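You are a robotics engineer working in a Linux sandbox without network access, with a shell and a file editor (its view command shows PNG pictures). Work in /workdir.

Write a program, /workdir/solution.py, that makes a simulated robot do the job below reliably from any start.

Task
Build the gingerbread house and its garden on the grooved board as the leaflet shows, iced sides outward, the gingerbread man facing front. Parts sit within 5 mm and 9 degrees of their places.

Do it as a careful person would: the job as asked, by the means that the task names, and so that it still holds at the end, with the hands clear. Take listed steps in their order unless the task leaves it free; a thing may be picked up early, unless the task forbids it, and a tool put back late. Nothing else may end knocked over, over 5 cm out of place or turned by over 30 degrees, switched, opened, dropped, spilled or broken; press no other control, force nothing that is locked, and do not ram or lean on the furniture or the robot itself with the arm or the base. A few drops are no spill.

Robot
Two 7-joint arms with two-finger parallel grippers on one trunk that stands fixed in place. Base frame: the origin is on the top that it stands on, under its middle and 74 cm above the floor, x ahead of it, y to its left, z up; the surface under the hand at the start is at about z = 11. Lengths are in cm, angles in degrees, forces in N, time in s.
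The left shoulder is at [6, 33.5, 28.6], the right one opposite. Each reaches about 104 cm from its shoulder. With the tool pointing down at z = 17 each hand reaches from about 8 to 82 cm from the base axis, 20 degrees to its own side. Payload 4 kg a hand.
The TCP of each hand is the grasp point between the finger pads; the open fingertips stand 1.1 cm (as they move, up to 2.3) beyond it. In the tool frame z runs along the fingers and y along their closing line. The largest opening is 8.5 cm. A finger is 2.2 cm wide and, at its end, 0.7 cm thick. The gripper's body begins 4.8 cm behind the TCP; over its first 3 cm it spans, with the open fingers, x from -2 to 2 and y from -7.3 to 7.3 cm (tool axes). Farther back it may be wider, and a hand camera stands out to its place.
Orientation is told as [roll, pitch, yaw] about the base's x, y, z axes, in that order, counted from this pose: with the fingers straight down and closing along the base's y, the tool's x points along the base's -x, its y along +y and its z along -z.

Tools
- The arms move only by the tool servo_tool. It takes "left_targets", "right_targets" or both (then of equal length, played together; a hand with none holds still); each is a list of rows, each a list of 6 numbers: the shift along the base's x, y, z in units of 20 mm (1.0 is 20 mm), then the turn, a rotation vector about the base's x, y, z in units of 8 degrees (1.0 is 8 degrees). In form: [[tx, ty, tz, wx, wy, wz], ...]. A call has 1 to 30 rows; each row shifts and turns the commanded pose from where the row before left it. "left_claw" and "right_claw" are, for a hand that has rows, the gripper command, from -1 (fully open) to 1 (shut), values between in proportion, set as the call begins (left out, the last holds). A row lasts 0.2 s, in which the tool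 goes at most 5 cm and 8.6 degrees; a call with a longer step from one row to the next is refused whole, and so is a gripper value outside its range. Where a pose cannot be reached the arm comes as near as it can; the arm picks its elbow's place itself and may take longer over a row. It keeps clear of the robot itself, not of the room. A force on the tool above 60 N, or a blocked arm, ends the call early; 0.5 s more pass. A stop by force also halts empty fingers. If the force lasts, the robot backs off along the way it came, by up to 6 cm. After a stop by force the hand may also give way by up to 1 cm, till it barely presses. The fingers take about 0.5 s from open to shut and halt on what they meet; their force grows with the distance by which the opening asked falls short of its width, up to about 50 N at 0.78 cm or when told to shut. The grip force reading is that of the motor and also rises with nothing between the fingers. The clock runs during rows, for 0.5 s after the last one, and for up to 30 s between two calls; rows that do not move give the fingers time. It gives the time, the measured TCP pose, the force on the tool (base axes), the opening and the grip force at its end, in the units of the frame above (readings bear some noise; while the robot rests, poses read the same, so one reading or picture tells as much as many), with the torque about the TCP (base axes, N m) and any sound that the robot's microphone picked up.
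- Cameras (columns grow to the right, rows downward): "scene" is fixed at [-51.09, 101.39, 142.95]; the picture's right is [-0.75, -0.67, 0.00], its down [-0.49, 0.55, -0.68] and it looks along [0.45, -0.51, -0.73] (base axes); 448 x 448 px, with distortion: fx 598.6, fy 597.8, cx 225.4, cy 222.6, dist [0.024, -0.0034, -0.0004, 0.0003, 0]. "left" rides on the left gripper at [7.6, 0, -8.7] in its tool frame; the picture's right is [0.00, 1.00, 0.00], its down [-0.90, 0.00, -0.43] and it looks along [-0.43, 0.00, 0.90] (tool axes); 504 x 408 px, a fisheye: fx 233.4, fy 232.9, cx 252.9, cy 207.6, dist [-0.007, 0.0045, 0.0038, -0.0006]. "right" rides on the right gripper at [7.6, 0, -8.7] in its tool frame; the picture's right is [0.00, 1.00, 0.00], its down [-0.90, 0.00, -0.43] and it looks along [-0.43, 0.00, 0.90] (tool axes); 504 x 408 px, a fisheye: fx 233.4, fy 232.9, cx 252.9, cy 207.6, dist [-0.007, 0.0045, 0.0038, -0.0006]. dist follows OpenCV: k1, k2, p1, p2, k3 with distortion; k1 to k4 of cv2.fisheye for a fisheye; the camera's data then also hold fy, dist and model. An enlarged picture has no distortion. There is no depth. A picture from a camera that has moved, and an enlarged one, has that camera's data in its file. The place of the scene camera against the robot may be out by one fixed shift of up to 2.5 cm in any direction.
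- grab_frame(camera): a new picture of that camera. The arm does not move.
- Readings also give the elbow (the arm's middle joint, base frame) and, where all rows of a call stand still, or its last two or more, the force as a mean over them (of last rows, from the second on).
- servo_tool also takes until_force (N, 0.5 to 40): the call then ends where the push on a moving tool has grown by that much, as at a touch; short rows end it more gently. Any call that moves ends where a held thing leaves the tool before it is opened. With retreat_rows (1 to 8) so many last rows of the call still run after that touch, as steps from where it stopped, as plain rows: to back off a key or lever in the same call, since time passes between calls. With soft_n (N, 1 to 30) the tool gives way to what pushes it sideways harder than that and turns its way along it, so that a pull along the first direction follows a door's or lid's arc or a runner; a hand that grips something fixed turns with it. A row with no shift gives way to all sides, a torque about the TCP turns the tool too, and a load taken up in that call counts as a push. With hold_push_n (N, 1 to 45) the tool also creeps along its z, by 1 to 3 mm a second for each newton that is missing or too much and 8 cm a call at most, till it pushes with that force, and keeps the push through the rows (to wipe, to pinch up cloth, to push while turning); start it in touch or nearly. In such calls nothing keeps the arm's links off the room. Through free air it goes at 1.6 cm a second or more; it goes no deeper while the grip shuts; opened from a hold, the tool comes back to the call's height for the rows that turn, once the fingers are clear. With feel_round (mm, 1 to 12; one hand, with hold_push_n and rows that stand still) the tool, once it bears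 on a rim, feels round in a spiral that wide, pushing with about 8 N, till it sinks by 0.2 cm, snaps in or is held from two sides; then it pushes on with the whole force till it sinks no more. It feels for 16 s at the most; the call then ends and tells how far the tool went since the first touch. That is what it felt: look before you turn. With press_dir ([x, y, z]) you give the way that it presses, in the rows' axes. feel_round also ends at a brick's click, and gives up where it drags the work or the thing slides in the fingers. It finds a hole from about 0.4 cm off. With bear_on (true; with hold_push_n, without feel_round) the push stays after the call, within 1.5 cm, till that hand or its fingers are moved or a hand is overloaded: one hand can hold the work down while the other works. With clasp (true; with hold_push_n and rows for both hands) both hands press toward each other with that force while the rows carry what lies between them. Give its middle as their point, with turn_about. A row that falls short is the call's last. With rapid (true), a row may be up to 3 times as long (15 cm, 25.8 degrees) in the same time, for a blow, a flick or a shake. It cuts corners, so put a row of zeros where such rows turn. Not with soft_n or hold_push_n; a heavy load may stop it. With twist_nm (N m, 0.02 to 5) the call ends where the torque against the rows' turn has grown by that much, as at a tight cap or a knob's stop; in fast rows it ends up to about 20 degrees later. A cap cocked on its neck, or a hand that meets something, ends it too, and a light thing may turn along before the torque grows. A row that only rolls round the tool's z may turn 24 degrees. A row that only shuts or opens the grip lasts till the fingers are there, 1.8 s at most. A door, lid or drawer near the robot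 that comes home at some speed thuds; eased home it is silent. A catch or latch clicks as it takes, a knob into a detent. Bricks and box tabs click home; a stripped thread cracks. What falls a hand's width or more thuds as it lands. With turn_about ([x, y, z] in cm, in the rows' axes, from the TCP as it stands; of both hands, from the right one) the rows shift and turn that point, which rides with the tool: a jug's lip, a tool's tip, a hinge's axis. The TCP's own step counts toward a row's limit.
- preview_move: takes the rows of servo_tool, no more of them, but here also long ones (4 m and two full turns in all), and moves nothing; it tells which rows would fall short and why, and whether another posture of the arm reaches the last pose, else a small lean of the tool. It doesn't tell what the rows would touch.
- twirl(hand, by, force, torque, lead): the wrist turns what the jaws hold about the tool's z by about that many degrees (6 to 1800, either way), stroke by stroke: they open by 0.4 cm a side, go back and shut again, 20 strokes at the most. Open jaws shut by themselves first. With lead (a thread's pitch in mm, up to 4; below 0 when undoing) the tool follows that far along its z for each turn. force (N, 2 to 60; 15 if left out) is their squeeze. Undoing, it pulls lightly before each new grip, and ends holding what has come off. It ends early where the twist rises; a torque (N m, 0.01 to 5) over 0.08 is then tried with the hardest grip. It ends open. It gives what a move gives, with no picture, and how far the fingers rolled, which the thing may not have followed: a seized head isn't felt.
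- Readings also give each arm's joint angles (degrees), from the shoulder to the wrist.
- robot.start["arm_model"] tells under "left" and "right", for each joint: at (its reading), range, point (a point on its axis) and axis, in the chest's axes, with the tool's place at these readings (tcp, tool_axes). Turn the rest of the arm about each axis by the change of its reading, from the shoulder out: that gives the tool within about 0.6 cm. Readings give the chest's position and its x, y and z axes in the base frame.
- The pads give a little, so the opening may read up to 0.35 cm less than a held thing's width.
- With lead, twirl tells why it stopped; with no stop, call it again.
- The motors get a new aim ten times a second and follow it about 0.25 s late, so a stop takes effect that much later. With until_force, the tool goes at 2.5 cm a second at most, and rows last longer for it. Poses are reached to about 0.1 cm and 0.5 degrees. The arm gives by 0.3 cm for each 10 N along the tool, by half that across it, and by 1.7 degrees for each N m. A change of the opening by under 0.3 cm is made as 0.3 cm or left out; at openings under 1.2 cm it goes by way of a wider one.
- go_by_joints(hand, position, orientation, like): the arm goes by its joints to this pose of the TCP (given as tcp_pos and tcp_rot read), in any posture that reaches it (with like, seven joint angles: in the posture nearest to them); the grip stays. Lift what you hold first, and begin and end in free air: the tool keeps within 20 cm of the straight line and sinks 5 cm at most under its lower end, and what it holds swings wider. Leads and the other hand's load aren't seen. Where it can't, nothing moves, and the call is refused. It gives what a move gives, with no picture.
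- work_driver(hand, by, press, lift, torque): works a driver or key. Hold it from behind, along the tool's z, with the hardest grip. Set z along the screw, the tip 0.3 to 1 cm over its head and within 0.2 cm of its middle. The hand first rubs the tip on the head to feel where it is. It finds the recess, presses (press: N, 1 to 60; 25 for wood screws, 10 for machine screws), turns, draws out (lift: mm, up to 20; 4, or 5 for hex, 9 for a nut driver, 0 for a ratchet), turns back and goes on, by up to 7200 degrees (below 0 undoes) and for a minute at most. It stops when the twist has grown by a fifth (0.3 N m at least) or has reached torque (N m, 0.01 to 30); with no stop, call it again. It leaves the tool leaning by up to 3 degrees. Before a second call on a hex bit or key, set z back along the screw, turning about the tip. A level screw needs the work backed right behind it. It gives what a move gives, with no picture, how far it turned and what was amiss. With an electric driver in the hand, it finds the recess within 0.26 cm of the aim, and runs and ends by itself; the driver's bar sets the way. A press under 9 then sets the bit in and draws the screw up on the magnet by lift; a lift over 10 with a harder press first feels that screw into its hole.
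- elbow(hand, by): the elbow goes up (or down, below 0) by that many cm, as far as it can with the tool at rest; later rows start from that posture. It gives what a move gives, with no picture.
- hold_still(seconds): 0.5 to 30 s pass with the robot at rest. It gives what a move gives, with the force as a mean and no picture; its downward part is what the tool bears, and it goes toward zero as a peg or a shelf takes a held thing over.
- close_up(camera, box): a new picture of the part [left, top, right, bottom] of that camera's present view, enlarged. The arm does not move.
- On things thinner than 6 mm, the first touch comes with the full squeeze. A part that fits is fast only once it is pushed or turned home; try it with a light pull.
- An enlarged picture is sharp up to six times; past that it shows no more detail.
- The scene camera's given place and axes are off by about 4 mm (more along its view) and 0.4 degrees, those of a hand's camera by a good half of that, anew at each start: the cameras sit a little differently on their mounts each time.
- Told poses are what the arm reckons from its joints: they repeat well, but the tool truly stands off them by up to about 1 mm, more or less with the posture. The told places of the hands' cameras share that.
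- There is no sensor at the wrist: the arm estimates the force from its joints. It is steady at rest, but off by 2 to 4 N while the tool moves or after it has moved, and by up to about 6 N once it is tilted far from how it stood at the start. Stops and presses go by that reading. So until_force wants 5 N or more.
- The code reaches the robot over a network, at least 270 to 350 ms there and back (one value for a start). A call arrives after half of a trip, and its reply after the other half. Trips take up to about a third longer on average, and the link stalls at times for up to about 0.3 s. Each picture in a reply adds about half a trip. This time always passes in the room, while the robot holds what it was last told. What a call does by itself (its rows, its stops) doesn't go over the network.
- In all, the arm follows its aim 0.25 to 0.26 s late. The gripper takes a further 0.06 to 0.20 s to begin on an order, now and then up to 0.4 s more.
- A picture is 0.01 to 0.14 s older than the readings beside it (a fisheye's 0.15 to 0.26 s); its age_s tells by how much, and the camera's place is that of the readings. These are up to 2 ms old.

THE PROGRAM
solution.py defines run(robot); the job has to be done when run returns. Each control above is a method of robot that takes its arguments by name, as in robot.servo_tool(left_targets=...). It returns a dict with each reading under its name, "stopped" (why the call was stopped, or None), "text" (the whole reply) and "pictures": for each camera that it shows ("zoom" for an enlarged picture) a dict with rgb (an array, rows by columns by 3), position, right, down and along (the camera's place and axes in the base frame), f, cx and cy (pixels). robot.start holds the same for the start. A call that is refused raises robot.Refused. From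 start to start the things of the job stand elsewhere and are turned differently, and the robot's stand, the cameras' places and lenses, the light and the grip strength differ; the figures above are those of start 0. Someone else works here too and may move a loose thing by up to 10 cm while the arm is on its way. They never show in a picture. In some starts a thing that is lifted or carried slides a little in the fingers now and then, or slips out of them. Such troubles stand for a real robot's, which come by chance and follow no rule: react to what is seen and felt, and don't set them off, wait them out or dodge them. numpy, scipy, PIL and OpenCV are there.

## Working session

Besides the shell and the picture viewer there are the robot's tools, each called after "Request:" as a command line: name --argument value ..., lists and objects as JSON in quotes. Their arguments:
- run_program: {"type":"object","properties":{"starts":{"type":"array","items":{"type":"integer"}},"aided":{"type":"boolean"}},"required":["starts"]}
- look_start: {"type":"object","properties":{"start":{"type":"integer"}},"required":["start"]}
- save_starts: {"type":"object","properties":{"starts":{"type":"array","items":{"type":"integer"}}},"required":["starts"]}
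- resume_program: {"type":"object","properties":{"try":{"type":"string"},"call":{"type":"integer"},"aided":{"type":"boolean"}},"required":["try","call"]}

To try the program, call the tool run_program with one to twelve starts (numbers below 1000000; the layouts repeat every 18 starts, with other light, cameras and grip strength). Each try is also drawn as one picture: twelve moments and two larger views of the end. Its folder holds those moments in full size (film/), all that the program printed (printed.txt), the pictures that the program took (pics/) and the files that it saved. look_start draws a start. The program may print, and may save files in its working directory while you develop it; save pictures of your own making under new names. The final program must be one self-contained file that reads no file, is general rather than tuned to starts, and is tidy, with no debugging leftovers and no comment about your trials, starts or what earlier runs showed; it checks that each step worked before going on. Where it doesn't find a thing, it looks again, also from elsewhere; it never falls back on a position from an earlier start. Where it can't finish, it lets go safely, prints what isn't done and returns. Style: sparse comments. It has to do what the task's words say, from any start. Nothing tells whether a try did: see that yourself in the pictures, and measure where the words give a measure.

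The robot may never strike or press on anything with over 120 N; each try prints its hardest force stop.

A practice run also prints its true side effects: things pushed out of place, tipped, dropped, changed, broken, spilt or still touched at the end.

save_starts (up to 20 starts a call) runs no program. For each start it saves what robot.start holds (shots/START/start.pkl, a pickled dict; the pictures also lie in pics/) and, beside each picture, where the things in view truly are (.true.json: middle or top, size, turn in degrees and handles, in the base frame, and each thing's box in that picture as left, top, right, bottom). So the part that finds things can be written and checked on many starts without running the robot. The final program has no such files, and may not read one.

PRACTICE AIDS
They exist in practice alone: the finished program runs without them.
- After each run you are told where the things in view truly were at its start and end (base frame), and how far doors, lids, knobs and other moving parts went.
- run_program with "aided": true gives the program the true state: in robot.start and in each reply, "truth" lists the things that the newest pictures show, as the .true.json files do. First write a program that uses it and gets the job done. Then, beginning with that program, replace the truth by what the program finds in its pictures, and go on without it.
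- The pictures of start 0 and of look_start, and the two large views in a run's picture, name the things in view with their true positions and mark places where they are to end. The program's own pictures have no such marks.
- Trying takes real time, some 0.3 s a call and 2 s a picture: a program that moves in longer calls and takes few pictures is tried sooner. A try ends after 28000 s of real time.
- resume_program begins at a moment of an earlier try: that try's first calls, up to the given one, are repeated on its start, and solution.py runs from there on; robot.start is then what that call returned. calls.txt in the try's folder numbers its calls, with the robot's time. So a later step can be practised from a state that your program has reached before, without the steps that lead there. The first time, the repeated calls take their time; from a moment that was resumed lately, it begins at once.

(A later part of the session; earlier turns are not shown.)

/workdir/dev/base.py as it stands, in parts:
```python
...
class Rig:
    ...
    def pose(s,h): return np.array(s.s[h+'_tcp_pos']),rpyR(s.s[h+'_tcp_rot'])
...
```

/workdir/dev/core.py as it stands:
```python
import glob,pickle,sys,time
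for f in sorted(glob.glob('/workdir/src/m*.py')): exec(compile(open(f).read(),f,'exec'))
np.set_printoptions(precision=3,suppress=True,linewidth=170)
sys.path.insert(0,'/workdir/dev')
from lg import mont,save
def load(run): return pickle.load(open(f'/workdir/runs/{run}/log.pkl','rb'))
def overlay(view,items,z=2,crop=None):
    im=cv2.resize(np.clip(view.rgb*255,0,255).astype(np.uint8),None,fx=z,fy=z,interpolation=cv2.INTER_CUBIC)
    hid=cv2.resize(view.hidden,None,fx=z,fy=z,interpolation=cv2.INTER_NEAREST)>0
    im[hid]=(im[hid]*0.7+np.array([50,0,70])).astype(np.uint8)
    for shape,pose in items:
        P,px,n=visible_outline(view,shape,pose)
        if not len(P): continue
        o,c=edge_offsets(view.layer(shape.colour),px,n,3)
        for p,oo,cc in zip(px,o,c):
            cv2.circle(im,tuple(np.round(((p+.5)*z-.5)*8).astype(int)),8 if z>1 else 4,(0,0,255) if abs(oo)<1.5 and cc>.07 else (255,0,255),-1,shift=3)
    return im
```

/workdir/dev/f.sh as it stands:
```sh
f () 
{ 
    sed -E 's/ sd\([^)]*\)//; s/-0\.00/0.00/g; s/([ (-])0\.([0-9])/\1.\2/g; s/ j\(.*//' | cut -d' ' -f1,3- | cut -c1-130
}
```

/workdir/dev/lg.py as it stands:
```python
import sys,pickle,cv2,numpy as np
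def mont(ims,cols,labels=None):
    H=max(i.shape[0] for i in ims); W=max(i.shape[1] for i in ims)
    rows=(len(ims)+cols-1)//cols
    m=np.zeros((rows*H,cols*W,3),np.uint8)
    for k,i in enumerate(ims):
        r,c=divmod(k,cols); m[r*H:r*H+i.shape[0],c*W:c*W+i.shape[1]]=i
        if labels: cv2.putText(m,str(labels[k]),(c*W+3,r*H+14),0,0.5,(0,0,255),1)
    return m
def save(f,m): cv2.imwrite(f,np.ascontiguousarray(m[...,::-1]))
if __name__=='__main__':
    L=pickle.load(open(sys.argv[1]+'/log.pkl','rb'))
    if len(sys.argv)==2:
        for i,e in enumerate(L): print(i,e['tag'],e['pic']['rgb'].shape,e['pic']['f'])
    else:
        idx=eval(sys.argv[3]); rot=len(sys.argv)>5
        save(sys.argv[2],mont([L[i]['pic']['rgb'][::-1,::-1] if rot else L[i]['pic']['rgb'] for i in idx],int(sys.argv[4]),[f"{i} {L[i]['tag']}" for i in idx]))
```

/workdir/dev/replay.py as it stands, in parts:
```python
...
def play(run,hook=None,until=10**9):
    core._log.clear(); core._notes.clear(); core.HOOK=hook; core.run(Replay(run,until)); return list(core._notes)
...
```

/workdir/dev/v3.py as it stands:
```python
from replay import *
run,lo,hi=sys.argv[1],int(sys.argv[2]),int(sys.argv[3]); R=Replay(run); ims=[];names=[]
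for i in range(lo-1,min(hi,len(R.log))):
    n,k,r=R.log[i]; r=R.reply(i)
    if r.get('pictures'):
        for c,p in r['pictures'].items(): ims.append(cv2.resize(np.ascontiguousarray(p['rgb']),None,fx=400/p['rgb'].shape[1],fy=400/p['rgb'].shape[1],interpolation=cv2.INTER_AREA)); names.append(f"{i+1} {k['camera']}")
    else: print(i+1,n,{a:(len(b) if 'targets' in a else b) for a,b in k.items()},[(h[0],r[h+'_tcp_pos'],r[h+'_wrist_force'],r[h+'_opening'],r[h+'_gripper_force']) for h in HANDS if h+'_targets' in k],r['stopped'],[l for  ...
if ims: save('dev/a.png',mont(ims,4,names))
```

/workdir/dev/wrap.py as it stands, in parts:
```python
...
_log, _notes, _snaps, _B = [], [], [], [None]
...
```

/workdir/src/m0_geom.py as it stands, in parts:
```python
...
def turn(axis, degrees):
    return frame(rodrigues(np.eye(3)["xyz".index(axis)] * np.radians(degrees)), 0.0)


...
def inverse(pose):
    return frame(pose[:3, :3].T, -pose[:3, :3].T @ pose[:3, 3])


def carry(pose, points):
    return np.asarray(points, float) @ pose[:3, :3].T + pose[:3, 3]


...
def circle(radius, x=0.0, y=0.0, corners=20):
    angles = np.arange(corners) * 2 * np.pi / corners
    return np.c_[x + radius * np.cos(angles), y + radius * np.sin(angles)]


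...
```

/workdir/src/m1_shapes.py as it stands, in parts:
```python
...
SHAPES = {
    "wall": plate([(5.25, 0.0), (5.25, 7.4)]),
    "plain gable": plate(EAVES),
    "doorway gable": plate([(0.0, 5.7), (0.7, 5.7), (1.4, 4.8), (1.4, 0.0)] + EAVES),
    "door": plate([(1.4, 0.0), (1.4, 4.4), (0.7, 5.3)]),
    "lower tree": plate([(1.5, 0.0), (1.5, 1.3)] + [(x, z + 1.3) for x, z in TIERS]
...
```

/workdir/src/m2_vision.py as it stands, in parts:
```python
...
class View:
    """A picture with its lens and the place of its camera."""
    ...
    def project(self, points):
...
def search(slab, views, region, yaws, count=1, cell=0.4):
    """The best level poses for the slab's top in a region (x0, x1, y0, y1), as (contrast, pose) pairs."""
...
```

View /workdir/dev/a.png

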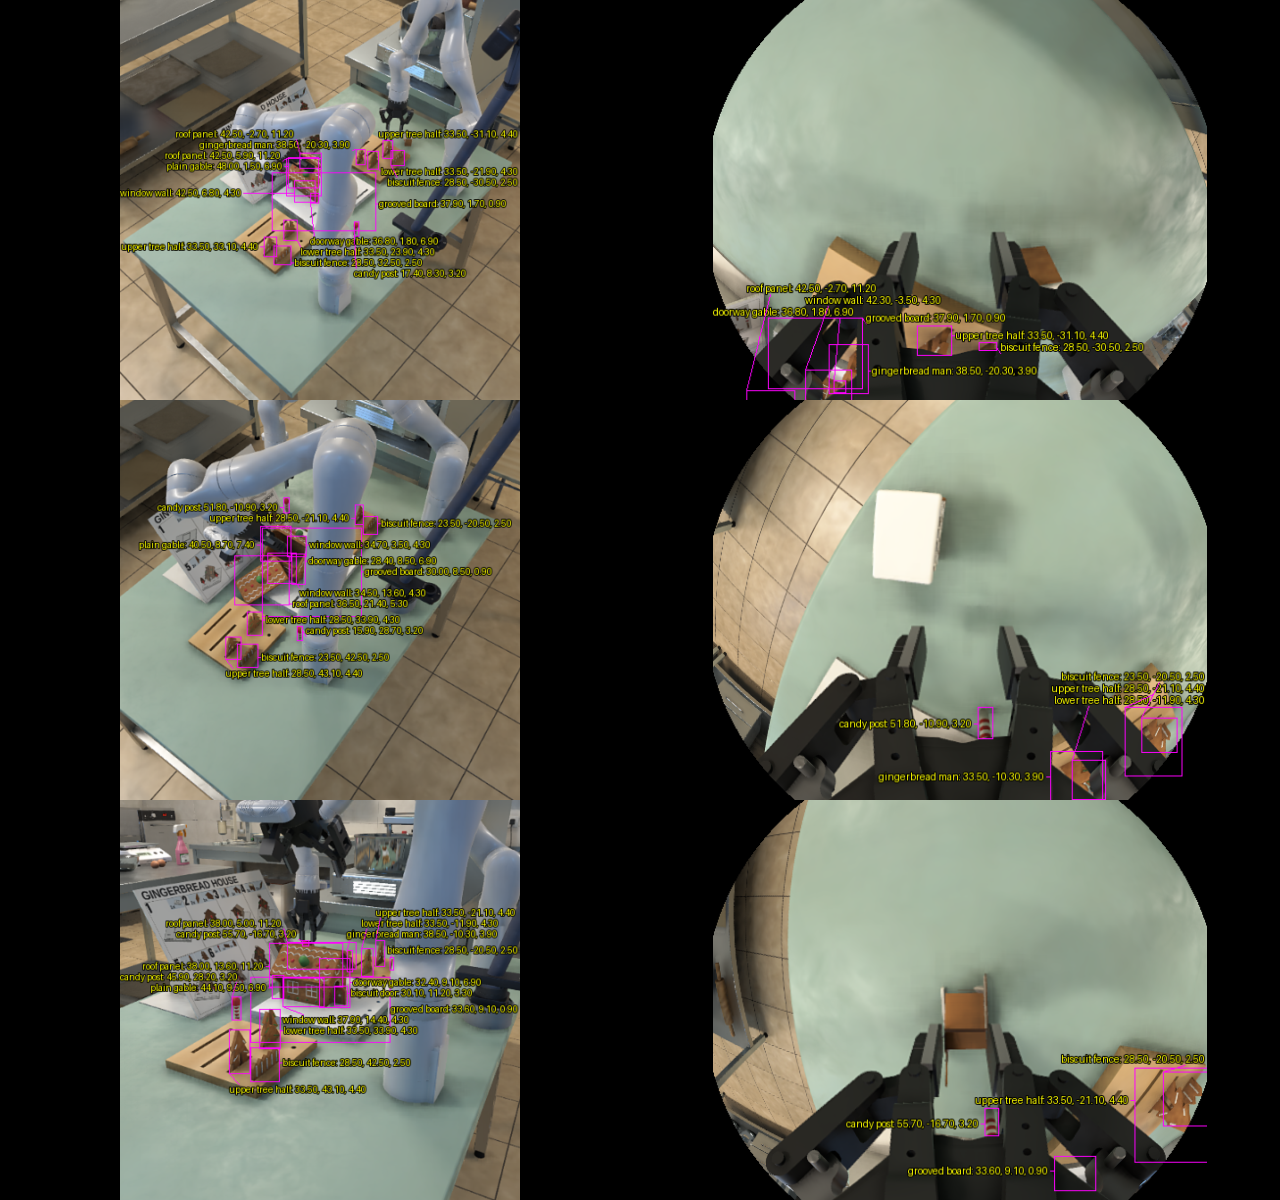

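```bash
cd /workdir; python3 - <<'E'
import re
for s in (0,2,3,5,8,10,11,16):
    out=[]
    for l in open(f'runs/013_start{s}/notes.txt'):
        w=l.split()
        if w[2]=='plan': k=w[4][:2]+w[5][0]
        if w[2]=='inspect':
            m=re.search(r'\((.*?)\)\((.*?)\)',l); a=[float(x) for x in m[1].split()]; b=[float(x) for x in m[2].split()]
            out.append(f"{k}[{a[0]:.1f},{a[2]:.1f},{b[1]:.0f}]".replace('0.','.').replace('-.0','.0'))
    print(s,' '.join(out))
E
grep -n "post" runs/013_start5/notes.txt | grep plan | cut -c1-150; tail -3 runs/013_start5/notes.txt | cut -c1-160; python3 - <<'E'
import pickle
d=pickle.load(open('/workdir/runs/013_start5/log.pkl','rb')); print(len(d['log']))
E
```

```text
0 plg[.1,.0,-0] war[.1,.0,0] wal[-.6,-.2,4] dog[.1,.0,0] dol[.2,-.1,-1] ror[.2,.1,1] rol[.1,-.1,4]
2 plg[.1,-.1,0] war[.1,-.1,-0] wal[-.3,-.1,1] dog[.0,.0,1] dol[.2,.1,-1] rol[.2,-.1,2] ror[-.2,.0,-1]
3 plg[.1,-.1,0] war[.0,-.1,0] wal[-.3,-.1,0] dog[.0,-.1,1] dor[-.1,.1,-0] rol[.2,-.3,2] ror[-.1,-.1,-2]
5 plg[.0,-.1,0] war[.0,-.1,0] wal[-.4,-.1,-0] dog[.0,.0,0] dor[-.1,.0,1] rol[-.2,-.2,-4] ror[.0,-.1,0] chr[-.1,.1,0] lot[-.1,.0,1] lot[.1,.0,-0] upt[.0,-.1,1] upt[-.1,.0,0] mar[.0,.1,1] fer[.0,-.1,0] fel[-.2,.0,-1] pol[.0,.1,0]
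8 plg[.1,-.1,0] war[.1,-.1,-0] wal[-.3,-.1,0] dog[.1,.0,0] dor[-.1,.1,0] rol[.1,-.1,4] ror[-.1,-.1,-1] chr[-.1,.0,0] lot[.0,-.2,0] lot[.2,-.1,-1] upt[-.1,.1,1] upt[-.2,.0,1] mar[-.1,.2,2] fer[.0,-.1,-0] fel[-.2,-.1,-0] por[.0,.0,-0] pol[.0,.2,2]
10 plg[.1,-.2,0] war[.0,-.2,0] wal[-.3,-.3,1] dog[.0,.0,1] dol[.3,-.1,-2] rol[.0,-.1,4] ror[-.2,-.2,-4] chr[.1,.1,1] lot[-.2,-.2,-1] lot[.2,-.1,-0] upt[.2,.0,-1] upt[-.2,-.1,0] mar[-.1,.2,2] fer[.0,-.2,0] fel[.1,-.2,-3] pol[.1,.1,-2] por[.1,.0,-0]
11 plg[.1,-.1,0] war[.1,-.1,-0] wal[-.4,-.2,2] dog[.0,-.2,0] dor[-.1,.1,0] rol[.1,-.2,2] ror[-.1,-.1,-1] chr[.1,.3,0] lot[-.2,.0,1] lot[.1,-.1,-1] upt[-.2,.0,1] upt[-.2,.0,0] mar[.0,.2,1] fer[.0,-.1,-0] fel[-.1,-.1,-1] por[.1,.1,-0] pol[.1,.1,-0]
16 plg[.1,-.1,-0] war[.0,.2,5]
295:380 577s plan == post left g(0.3 0.2 6.5) z(-0.22 -0.13 -0.97) at (43 49) to (-2.7 -10.8) j(34 38 -35 124 32 59 -11)
315:406 618s plan == post right g(0.2 0.3 6.5) z(-0.13 -0.22 -0.97) at (14 -14) to (2.7 -10.8) j(33 -12 22 113 -27 75 -91)
406 618s released 27/49 (0.01 -0.00 0.04)(-1.0 -0.5 0.0) sd(0.16 0.06 0.12) T candy pos(0.14 -0.12 0.02) y-119 t0 g2.65/0.1
406 618s plan == post right g(0.2 0.3 6.5) z(-0.13 -0.22 -0.97) at (14 -14) to (2.7 -10.8) j(33 -12 22 113 -27 75 -91)
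408 625s again (0.07 -0.09 0.00)(0.0 0.0 -0.1) T candy pos(0.08 0.09 0.05) y-88 t0
410
```

```bash
cd /workdir; python3 dev/v3.py 013_start5 407 410 | cut -c1-300; python3 - <<'E'
import cv2,numpy as np
a=cv2.imread('dev/a.png'); b=cv2.imread('runs/013_start5/film.png')[600:1000]
W=max(a.shape[1],b.shape[1]); pad=lambda i: np.pad(i,((0,0),(0,W-i.shape[1]),(0,0)))
cv2.imwrite('dev/a.png',np.vstack([pad(a[:,:1280]),pad(b)])[:,:1280])
E
grep -A8 "== post" runs/013_start5/notes.txt | grep grip; grep -h " grip " runs/013_start{8,10,11}/notes.txt | awk '{printf "%s/%s ",$4,$5} END{print ""}'
```

```text
407 servo_tool {'left_targets': 22, 'right_targets': 22, 'right_claw': 1.0, 'left_claw': -1.0} [('l', [27.24, 29.67, 33.17], [0.7, 0.2, 1.2], 8.48, 0.2), ('r', [15.09, -12.9, 21.35], [0.1, -1.1, 0.0], 0.0, 42.8)] None []
409 servo_tool {'right_targets': 9, 'right_claw': 0.2752941176470588} [('r', [14.6, -13.75, 6.46], [0.2, 0.9, 0.4], 3.09, 0.1)] None []
410 servo_tool {'right_targets': 2, 'right_claw': 0.651764705882353} [('r', [14.63, -13.76, 6.56], [0.4, 0.1, 1.3], 1.68, 10.3)] stopped in row 2 (right hand): the held thing left the tool; the commanded pose is now the measured one []
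384 590s grip 2.48 0.1N F(0.2 -0.1 0.9)
386 594s grip 1.64 8.4N F(0.2 -0.2 1.1)
0.68/3.1N 0.68/2.5N 0.68/3.3N 0.68/3.4N 0.68/3.6N 2.08/5.8N 2.08/6.0N 2.81/5.4N 0.68/3.3N 0.68/3.0N 0.68/2.9N 0.68/2.7N 2.00/6.7N 0.68/3.7N 0.68/3.6N 1.64/4.0N 1.64/4.3N 0.68/3.4N 0.68/3.0N 0.68/3.7N 0.68/3.2N 0.68/2.9N 2.09/5.6N 2.09/6.1N 2.75/5.3N 0.68/3.3N 0.68/3.6N 0.68/2.5N 0.68/2.5N 2.00/7.8N 0.68/3.2N 0.68/3.7N 1.67/4.4N 2.24/0.1N 1.67/7.2N 0.68/3.3N 0.68/3.2N 0.68/3.9N 0.68/3.3N 0.68/3.8N 2.07/6.5N 2.03/6.2N 2.75/5.6N 0.68/3.7N 0.68/4.3N 0.68/3.4N 0.68/3.5N 1.99/7.7N 0.72/4.0N 0.68/4.0N 1.67/4.0N 1.67/4.6N 
```

View /workdir/dev/a.png

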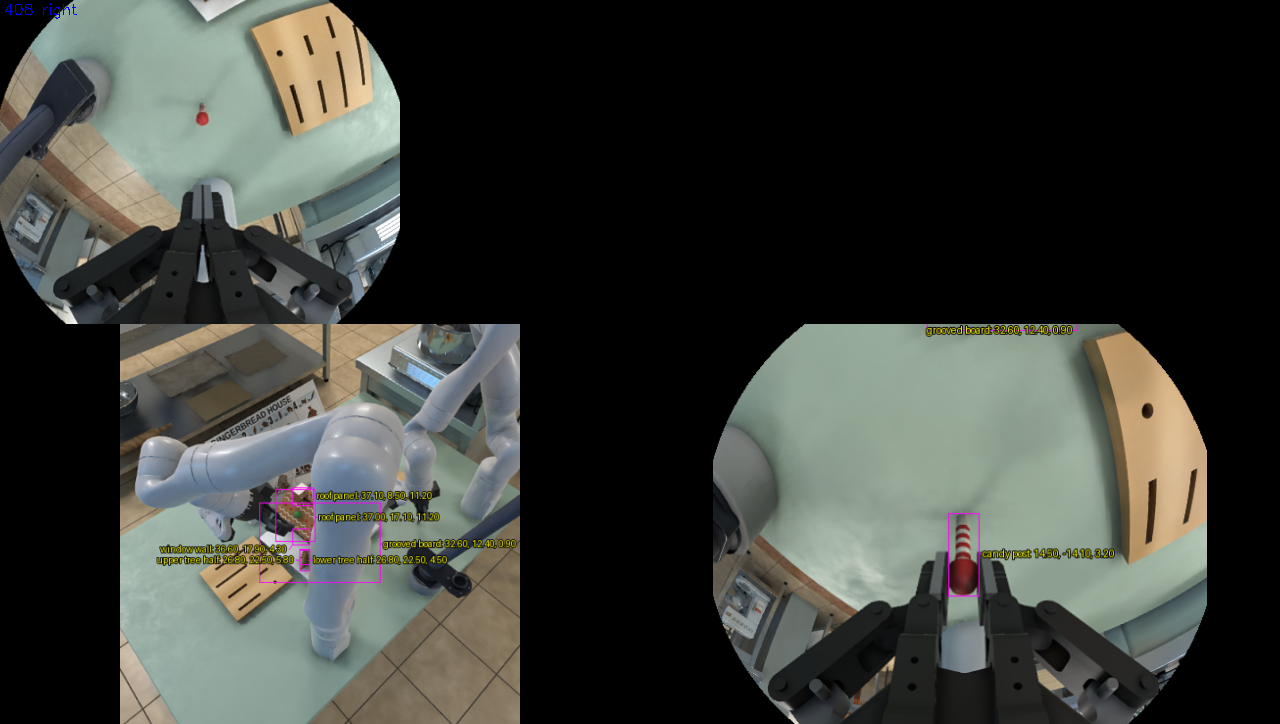

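```bash
cd /workdir; cat > dev/w1.py <<'E'
# collect the views of run 013 for offline work
from replay import *
import sys
out=[]
for st in map(int,sys.argv[2:]):
    def hook(tag,*a):
        if tag in('inspect','hover','seated','released'):
            p,views,seen,ref=a[:4]; b=core._B[0]
            vs=[dict(rgb=np.uint8(np.round(v.rgb*255)),pose=v.pose,tool=v.tool,focal=v.focal,centre=v.centre,fisheye=v.fisheye,hidden=np.packbits(v.hidden>0),own=[(getattr(s,'parts'),q) for s,q in v.own][:0]) for v in views]
            out.append(dict(st=st,call=len(core._log),tag=tag,kind=p.part.kind,hand=p.hand,grasp=p.grasp.pose,views=vs,pose=seen.pose,ref=ref,target=p.target,board=b.scene.board,
                 errors={h:e[1] for h,e in b.errors.items()},opening=float(b.rig.opening[p.hand]),solids=[(q.kind,q.pose) for q in b.scene.parts if q is not p.part]))
    play(f'013_start{st}',hook)
pickle.dump(out,open(sys.argv[1],'wb'))
E
(python3 dev/w1.py /tmp/v013a.pkl 8 10 0 2 & python3 dev/w1.py /tmp/v013b.pkl 5 11 3 16; wait) 2>&1 | tail; ls -la /tmp/v013*
```

```text
Not finished: stopped in row 2 (right hand): the held thing left the tool; the commanded pose is now the measured one
placed 7
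Not finished: the part is not seen in the fingers
placed 1
placed 17
placed 17
Not finished: nothing between the fingers
placed 7
Not finished: nothing between the fingers
placed 7
-rw-r--r-- 1 agent agent 281942001 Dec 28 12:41 /tmp/v013a.pkl
-rw-r--r-- 1 agent agent 241664099 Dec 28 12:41 /tmp/v013b.pkl
```

```bash
cd /workdir; cat > dev/vw.py <<'E'
from core import *
def mkview(d):
    v=View.__new__(View); v.rgb=np.float32(d['rgb'])/255; v.pose,v.tool,v.focal,v.centre,v.fisheye=d['pose'],d['tool'],d['focal'],d['centre'],d['fisheye']
    v.size=np.array(v.rgb.shape[1::-1]); n=v.size.prod(); v.hidden=np.unpackbits(d['hidden'])[:n].reshape(v.rgb.shape[:2]); v.rim=np.zeros_like(v.hidden); v.own=[]; v.layers={}
    return v
def records(*files):
    out=[]
    for f in files: out+=pickle.load(open(f,'rb'))
    for r in out: r['views']=[mkview(d) for d in r['views']] if False else r['views']
    return out
def rectify(v,pose,x0,x1,z0,z1,y,s):
    X,Z=np.meshgrid(np.arange(x0,x1,1/s)+.5/s,np.arange(z1,z0,-1/s)-.5/s)
    P=np.stack([X,np.full_like(X,y),Z],-1); px=np.float32(v.project(carry(pose,P)))
    return cv2.remap(v.rgb,px[...,0],px[...,1],cv2.INTER_CUBIC)
E
cat > dev/w2.py <<'E'
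from vw import *
R=records('/tmp/v013a.pkl','/tmp/v013b.pkl')
ims=[]
for kind in sys.argv[1].split(','):
    sh=SHAPES[kind]; rs=[r for r in R if r['kind']==kind and r['tag']=='inspect'][:int(sys.argv[2])]
    for r in rs:
        v=mkview(r['views'][1]); eye=carry(inverse(r['pose']),v.pose[:3,3]); y=np.sign(eye[1])*.35
        w=sh.corners[:,0].max()+.6; h=sh.corners[:,2].max()+.5; s=int(min(1240/(2*w)/int(sys.argv[3]),640/(h+.6)))
        im=np.ascontiguousarray(np.uint8(np.clip(rectify(v,r['pose'],-w,w,-.6,h,y,s)*1.3,0,1)*255))
        ring=np.array(sh.parts[0][0]); 
        for a,b in zip(ring,np.roll(ring,-1,0)):
            for p in np.linspace(a,b,max(2,int(np.linalg.norm(b-a)/.25))):
                cv2.circle(im,(int(((p[0]+w)*s-.5)*8),int(((h-p[1])*s-.5)*8)),6,(0,255,255),-1,shift=3)
        cv2.putText(im,f"{r['st']} {r['hand'][0]} eye{np.round(eye)}",(2,12),0,.4,(255,255,0)); ims.append(im)
n=int(sys.argv[3]); H=max(i.shape[0] for i in ims); W=max(i.shape[1] for i in ims)
ims=[np.pad(i,((0,H-i.shape[0]),(0,W-i.shape[1]),(0,0))) for i in ims]; ims+=[ims[0]*0]*(-len(ims)%n)
cv2.imwrite('dev/a.png',np.vstack([np.hstack(ims[i:i+n]) for i in range(0,len(ims),n)])[...,::-1])
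E
python3 dev/w2.py "plain gable,doorway gable" 2 2
```

```text
(no output)
```

View /workdir/dev/a.png

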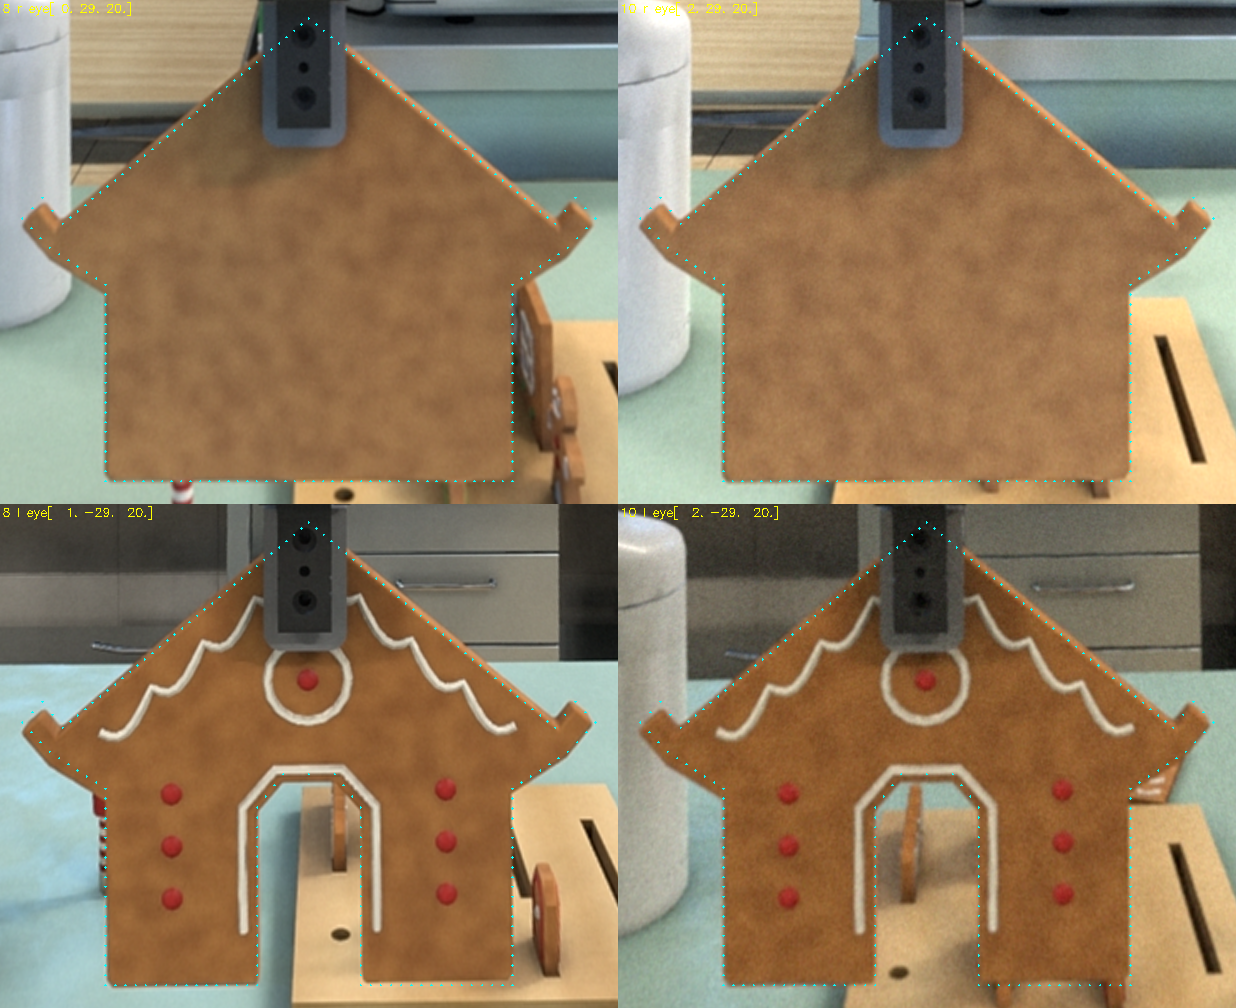

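```bash
cd /workdir; python3 - <<'E'
import sys; sys.path.insert(0,'dev')
from vw import *
R=records('/tmp/v013a.pkl','/tmp/v013b.pkl')
ims=[]
for kind in "door,lower tree,upper tree,man,fence,wall,chimney,post".split(','):
    sh=SHAPES[kind]; rs=[r for r in R if r['kind']==kind and r['tag']=='inspect']; r=rs[1]
    v=mkview(r['views'][1]); eye=carry(inverse(r['pose']),v.pose[:3,3]); y=np.sign(eye[1])*{'chimney':1.3,'post':0}.get(kind,.35); pose=r['pose']
    if kind=='post': pose=pose@turn('z',np.degrees(np.arctan2(eye[1],eye[0]))-90)
    w=sh.corners[:,0].max()+.4; h=sh.corners[:,2].max()+.3; s=int(min(400/(2*w),450/(h+.4)))
    im=np.ascontiguousarray(np.uint8(np.clip(rectify(v,pose,-w,w,-.4,h,y,s)*1.3,0,1)*255))
    ring=np.array(sh.parts[0][0]); 
    if kind!='post':
      for a,b in zip(ring,np.roll(ring,-1,0)):
        for p in np.linspace(a,b,max(2,int(np.linalg.norm(b-a)/.2))):
            cv2.circle(im,(int(((p[0]+w)*s-.5)*8),int(((h-p[1])*s-.5)*8)),6,(0,255,255),-1,shift=3)
    cv2.putText(im,f"s{s} eye{np.round(eye)}",(2,12),0,.4,(255,255,0)); ims.append(im)
H=max(i.shape[0] for i in ims)
ims=[np.pad(i,((0,H-i.shape[0]),(0,2),(0,0))) for i in ims]; rows=[np.hstack(ims[:4]),np.hstack(ims[4:])]; W=max(r.shape[1] for r in rows)
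cv2.imwrite('dev/a.png',np.vstack([np.pad(r,((0,0),(0,W-r.shape[1]),(0,0))) for r in rows])[...,::-1])
E
```

```text
(no output)
```

View /workdir/dev/a.png

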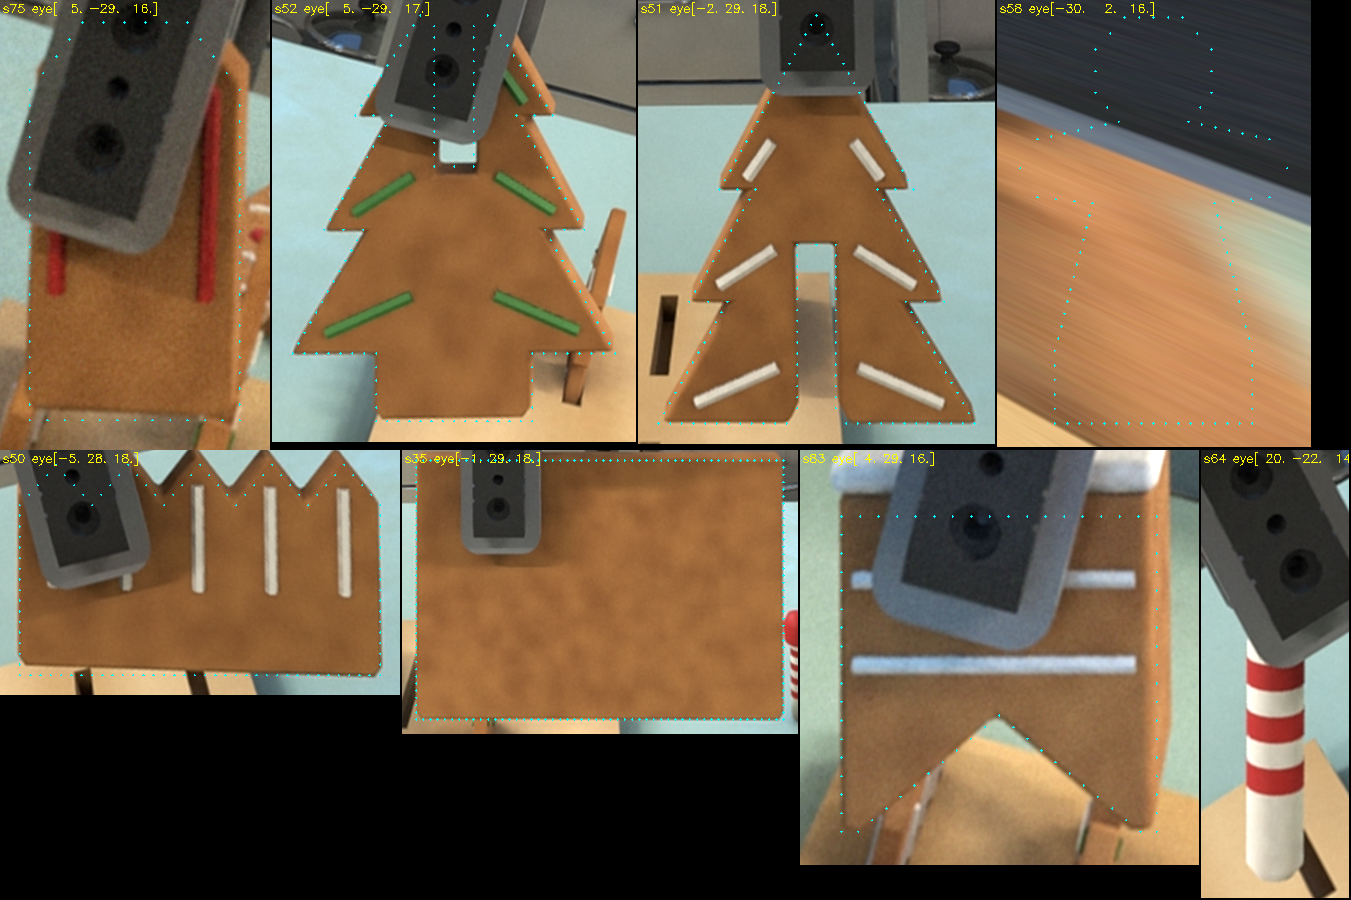

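```bash
cd /workdir; source dev/f.sh; grep -A22 "== door " runs/013_start11/notes.txt | grep -v register | head -14 | f; n=$(grep -A22 "== door " runs/013_start11/notes.txt | grep lowered | head -1 | cut -d' ' -f1); python3 dev/v3.py 013_start11 $((n-7)) $((n+3)) | cut -c1-250
```

```text
105 plan == door right g(.3 .0 5.0) z(-.26 .00 -.97) at (38 27) to (-2.2 -3.4)
107 again (.03 .09 .00)(.0 .0 -.3) T biscuit d(-.06 -.05 .05) y-0 t0
109 grip .68 3.8N F(1.8 1.4 -.2)
114 inspect 19/35 (-.09 .08 .11)(.5 .3 2.0) T biscuit d(-.08 -.04 -.11) y-2 t15 g0.68/3.8
118 hover 19/24 (.05 -.04 -.03)(.0 .2 -.1) T biscuit d(-.08 -.06 .03) y-2 t0 g0.68/3.8
119 lowered (.03 .01 -.05)(-.0 -.2 -.4) F(2.1 .3 1.0) 
122 seated 1/1 (.16 .09 .06)(-.2 .2 -.3) g0.68/2.5
126 released 11/33 (.07 .02 .00)(.2 -.5 -.1) g1.63/0.1
126 plan == roof left g(.1 -.4 3.4) z(-.05 .20 -.98) at (21 53) to (-3.5 4.5)
128 again (.11 -.06 .00)(.0 .0 -.2) T roof pane(.01 .11 .15) y-0 t0
130 grip 2.07 6.5N F(-.8 .6 1.3)
135 inspect 154/260 (.08 .07 -.21)(1.5 1.9 -.8) T roof pane(.06 -.01 .47) y1 t12 g2.07/6.9
115 servo_tool {'right_targets': 12} [('r', [33.98, 9.36, 7.1], [1.9, 0.1, 1.3], 0.68, 3.8)] None []
119 servo_tool {'right_targets': 5, 'until_force': 8.0} [('r', [34.0, 9.29, 5.55], [2.1, 0.3, 1.0], 0.68, 2.5)] None ['heard: crash']
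```

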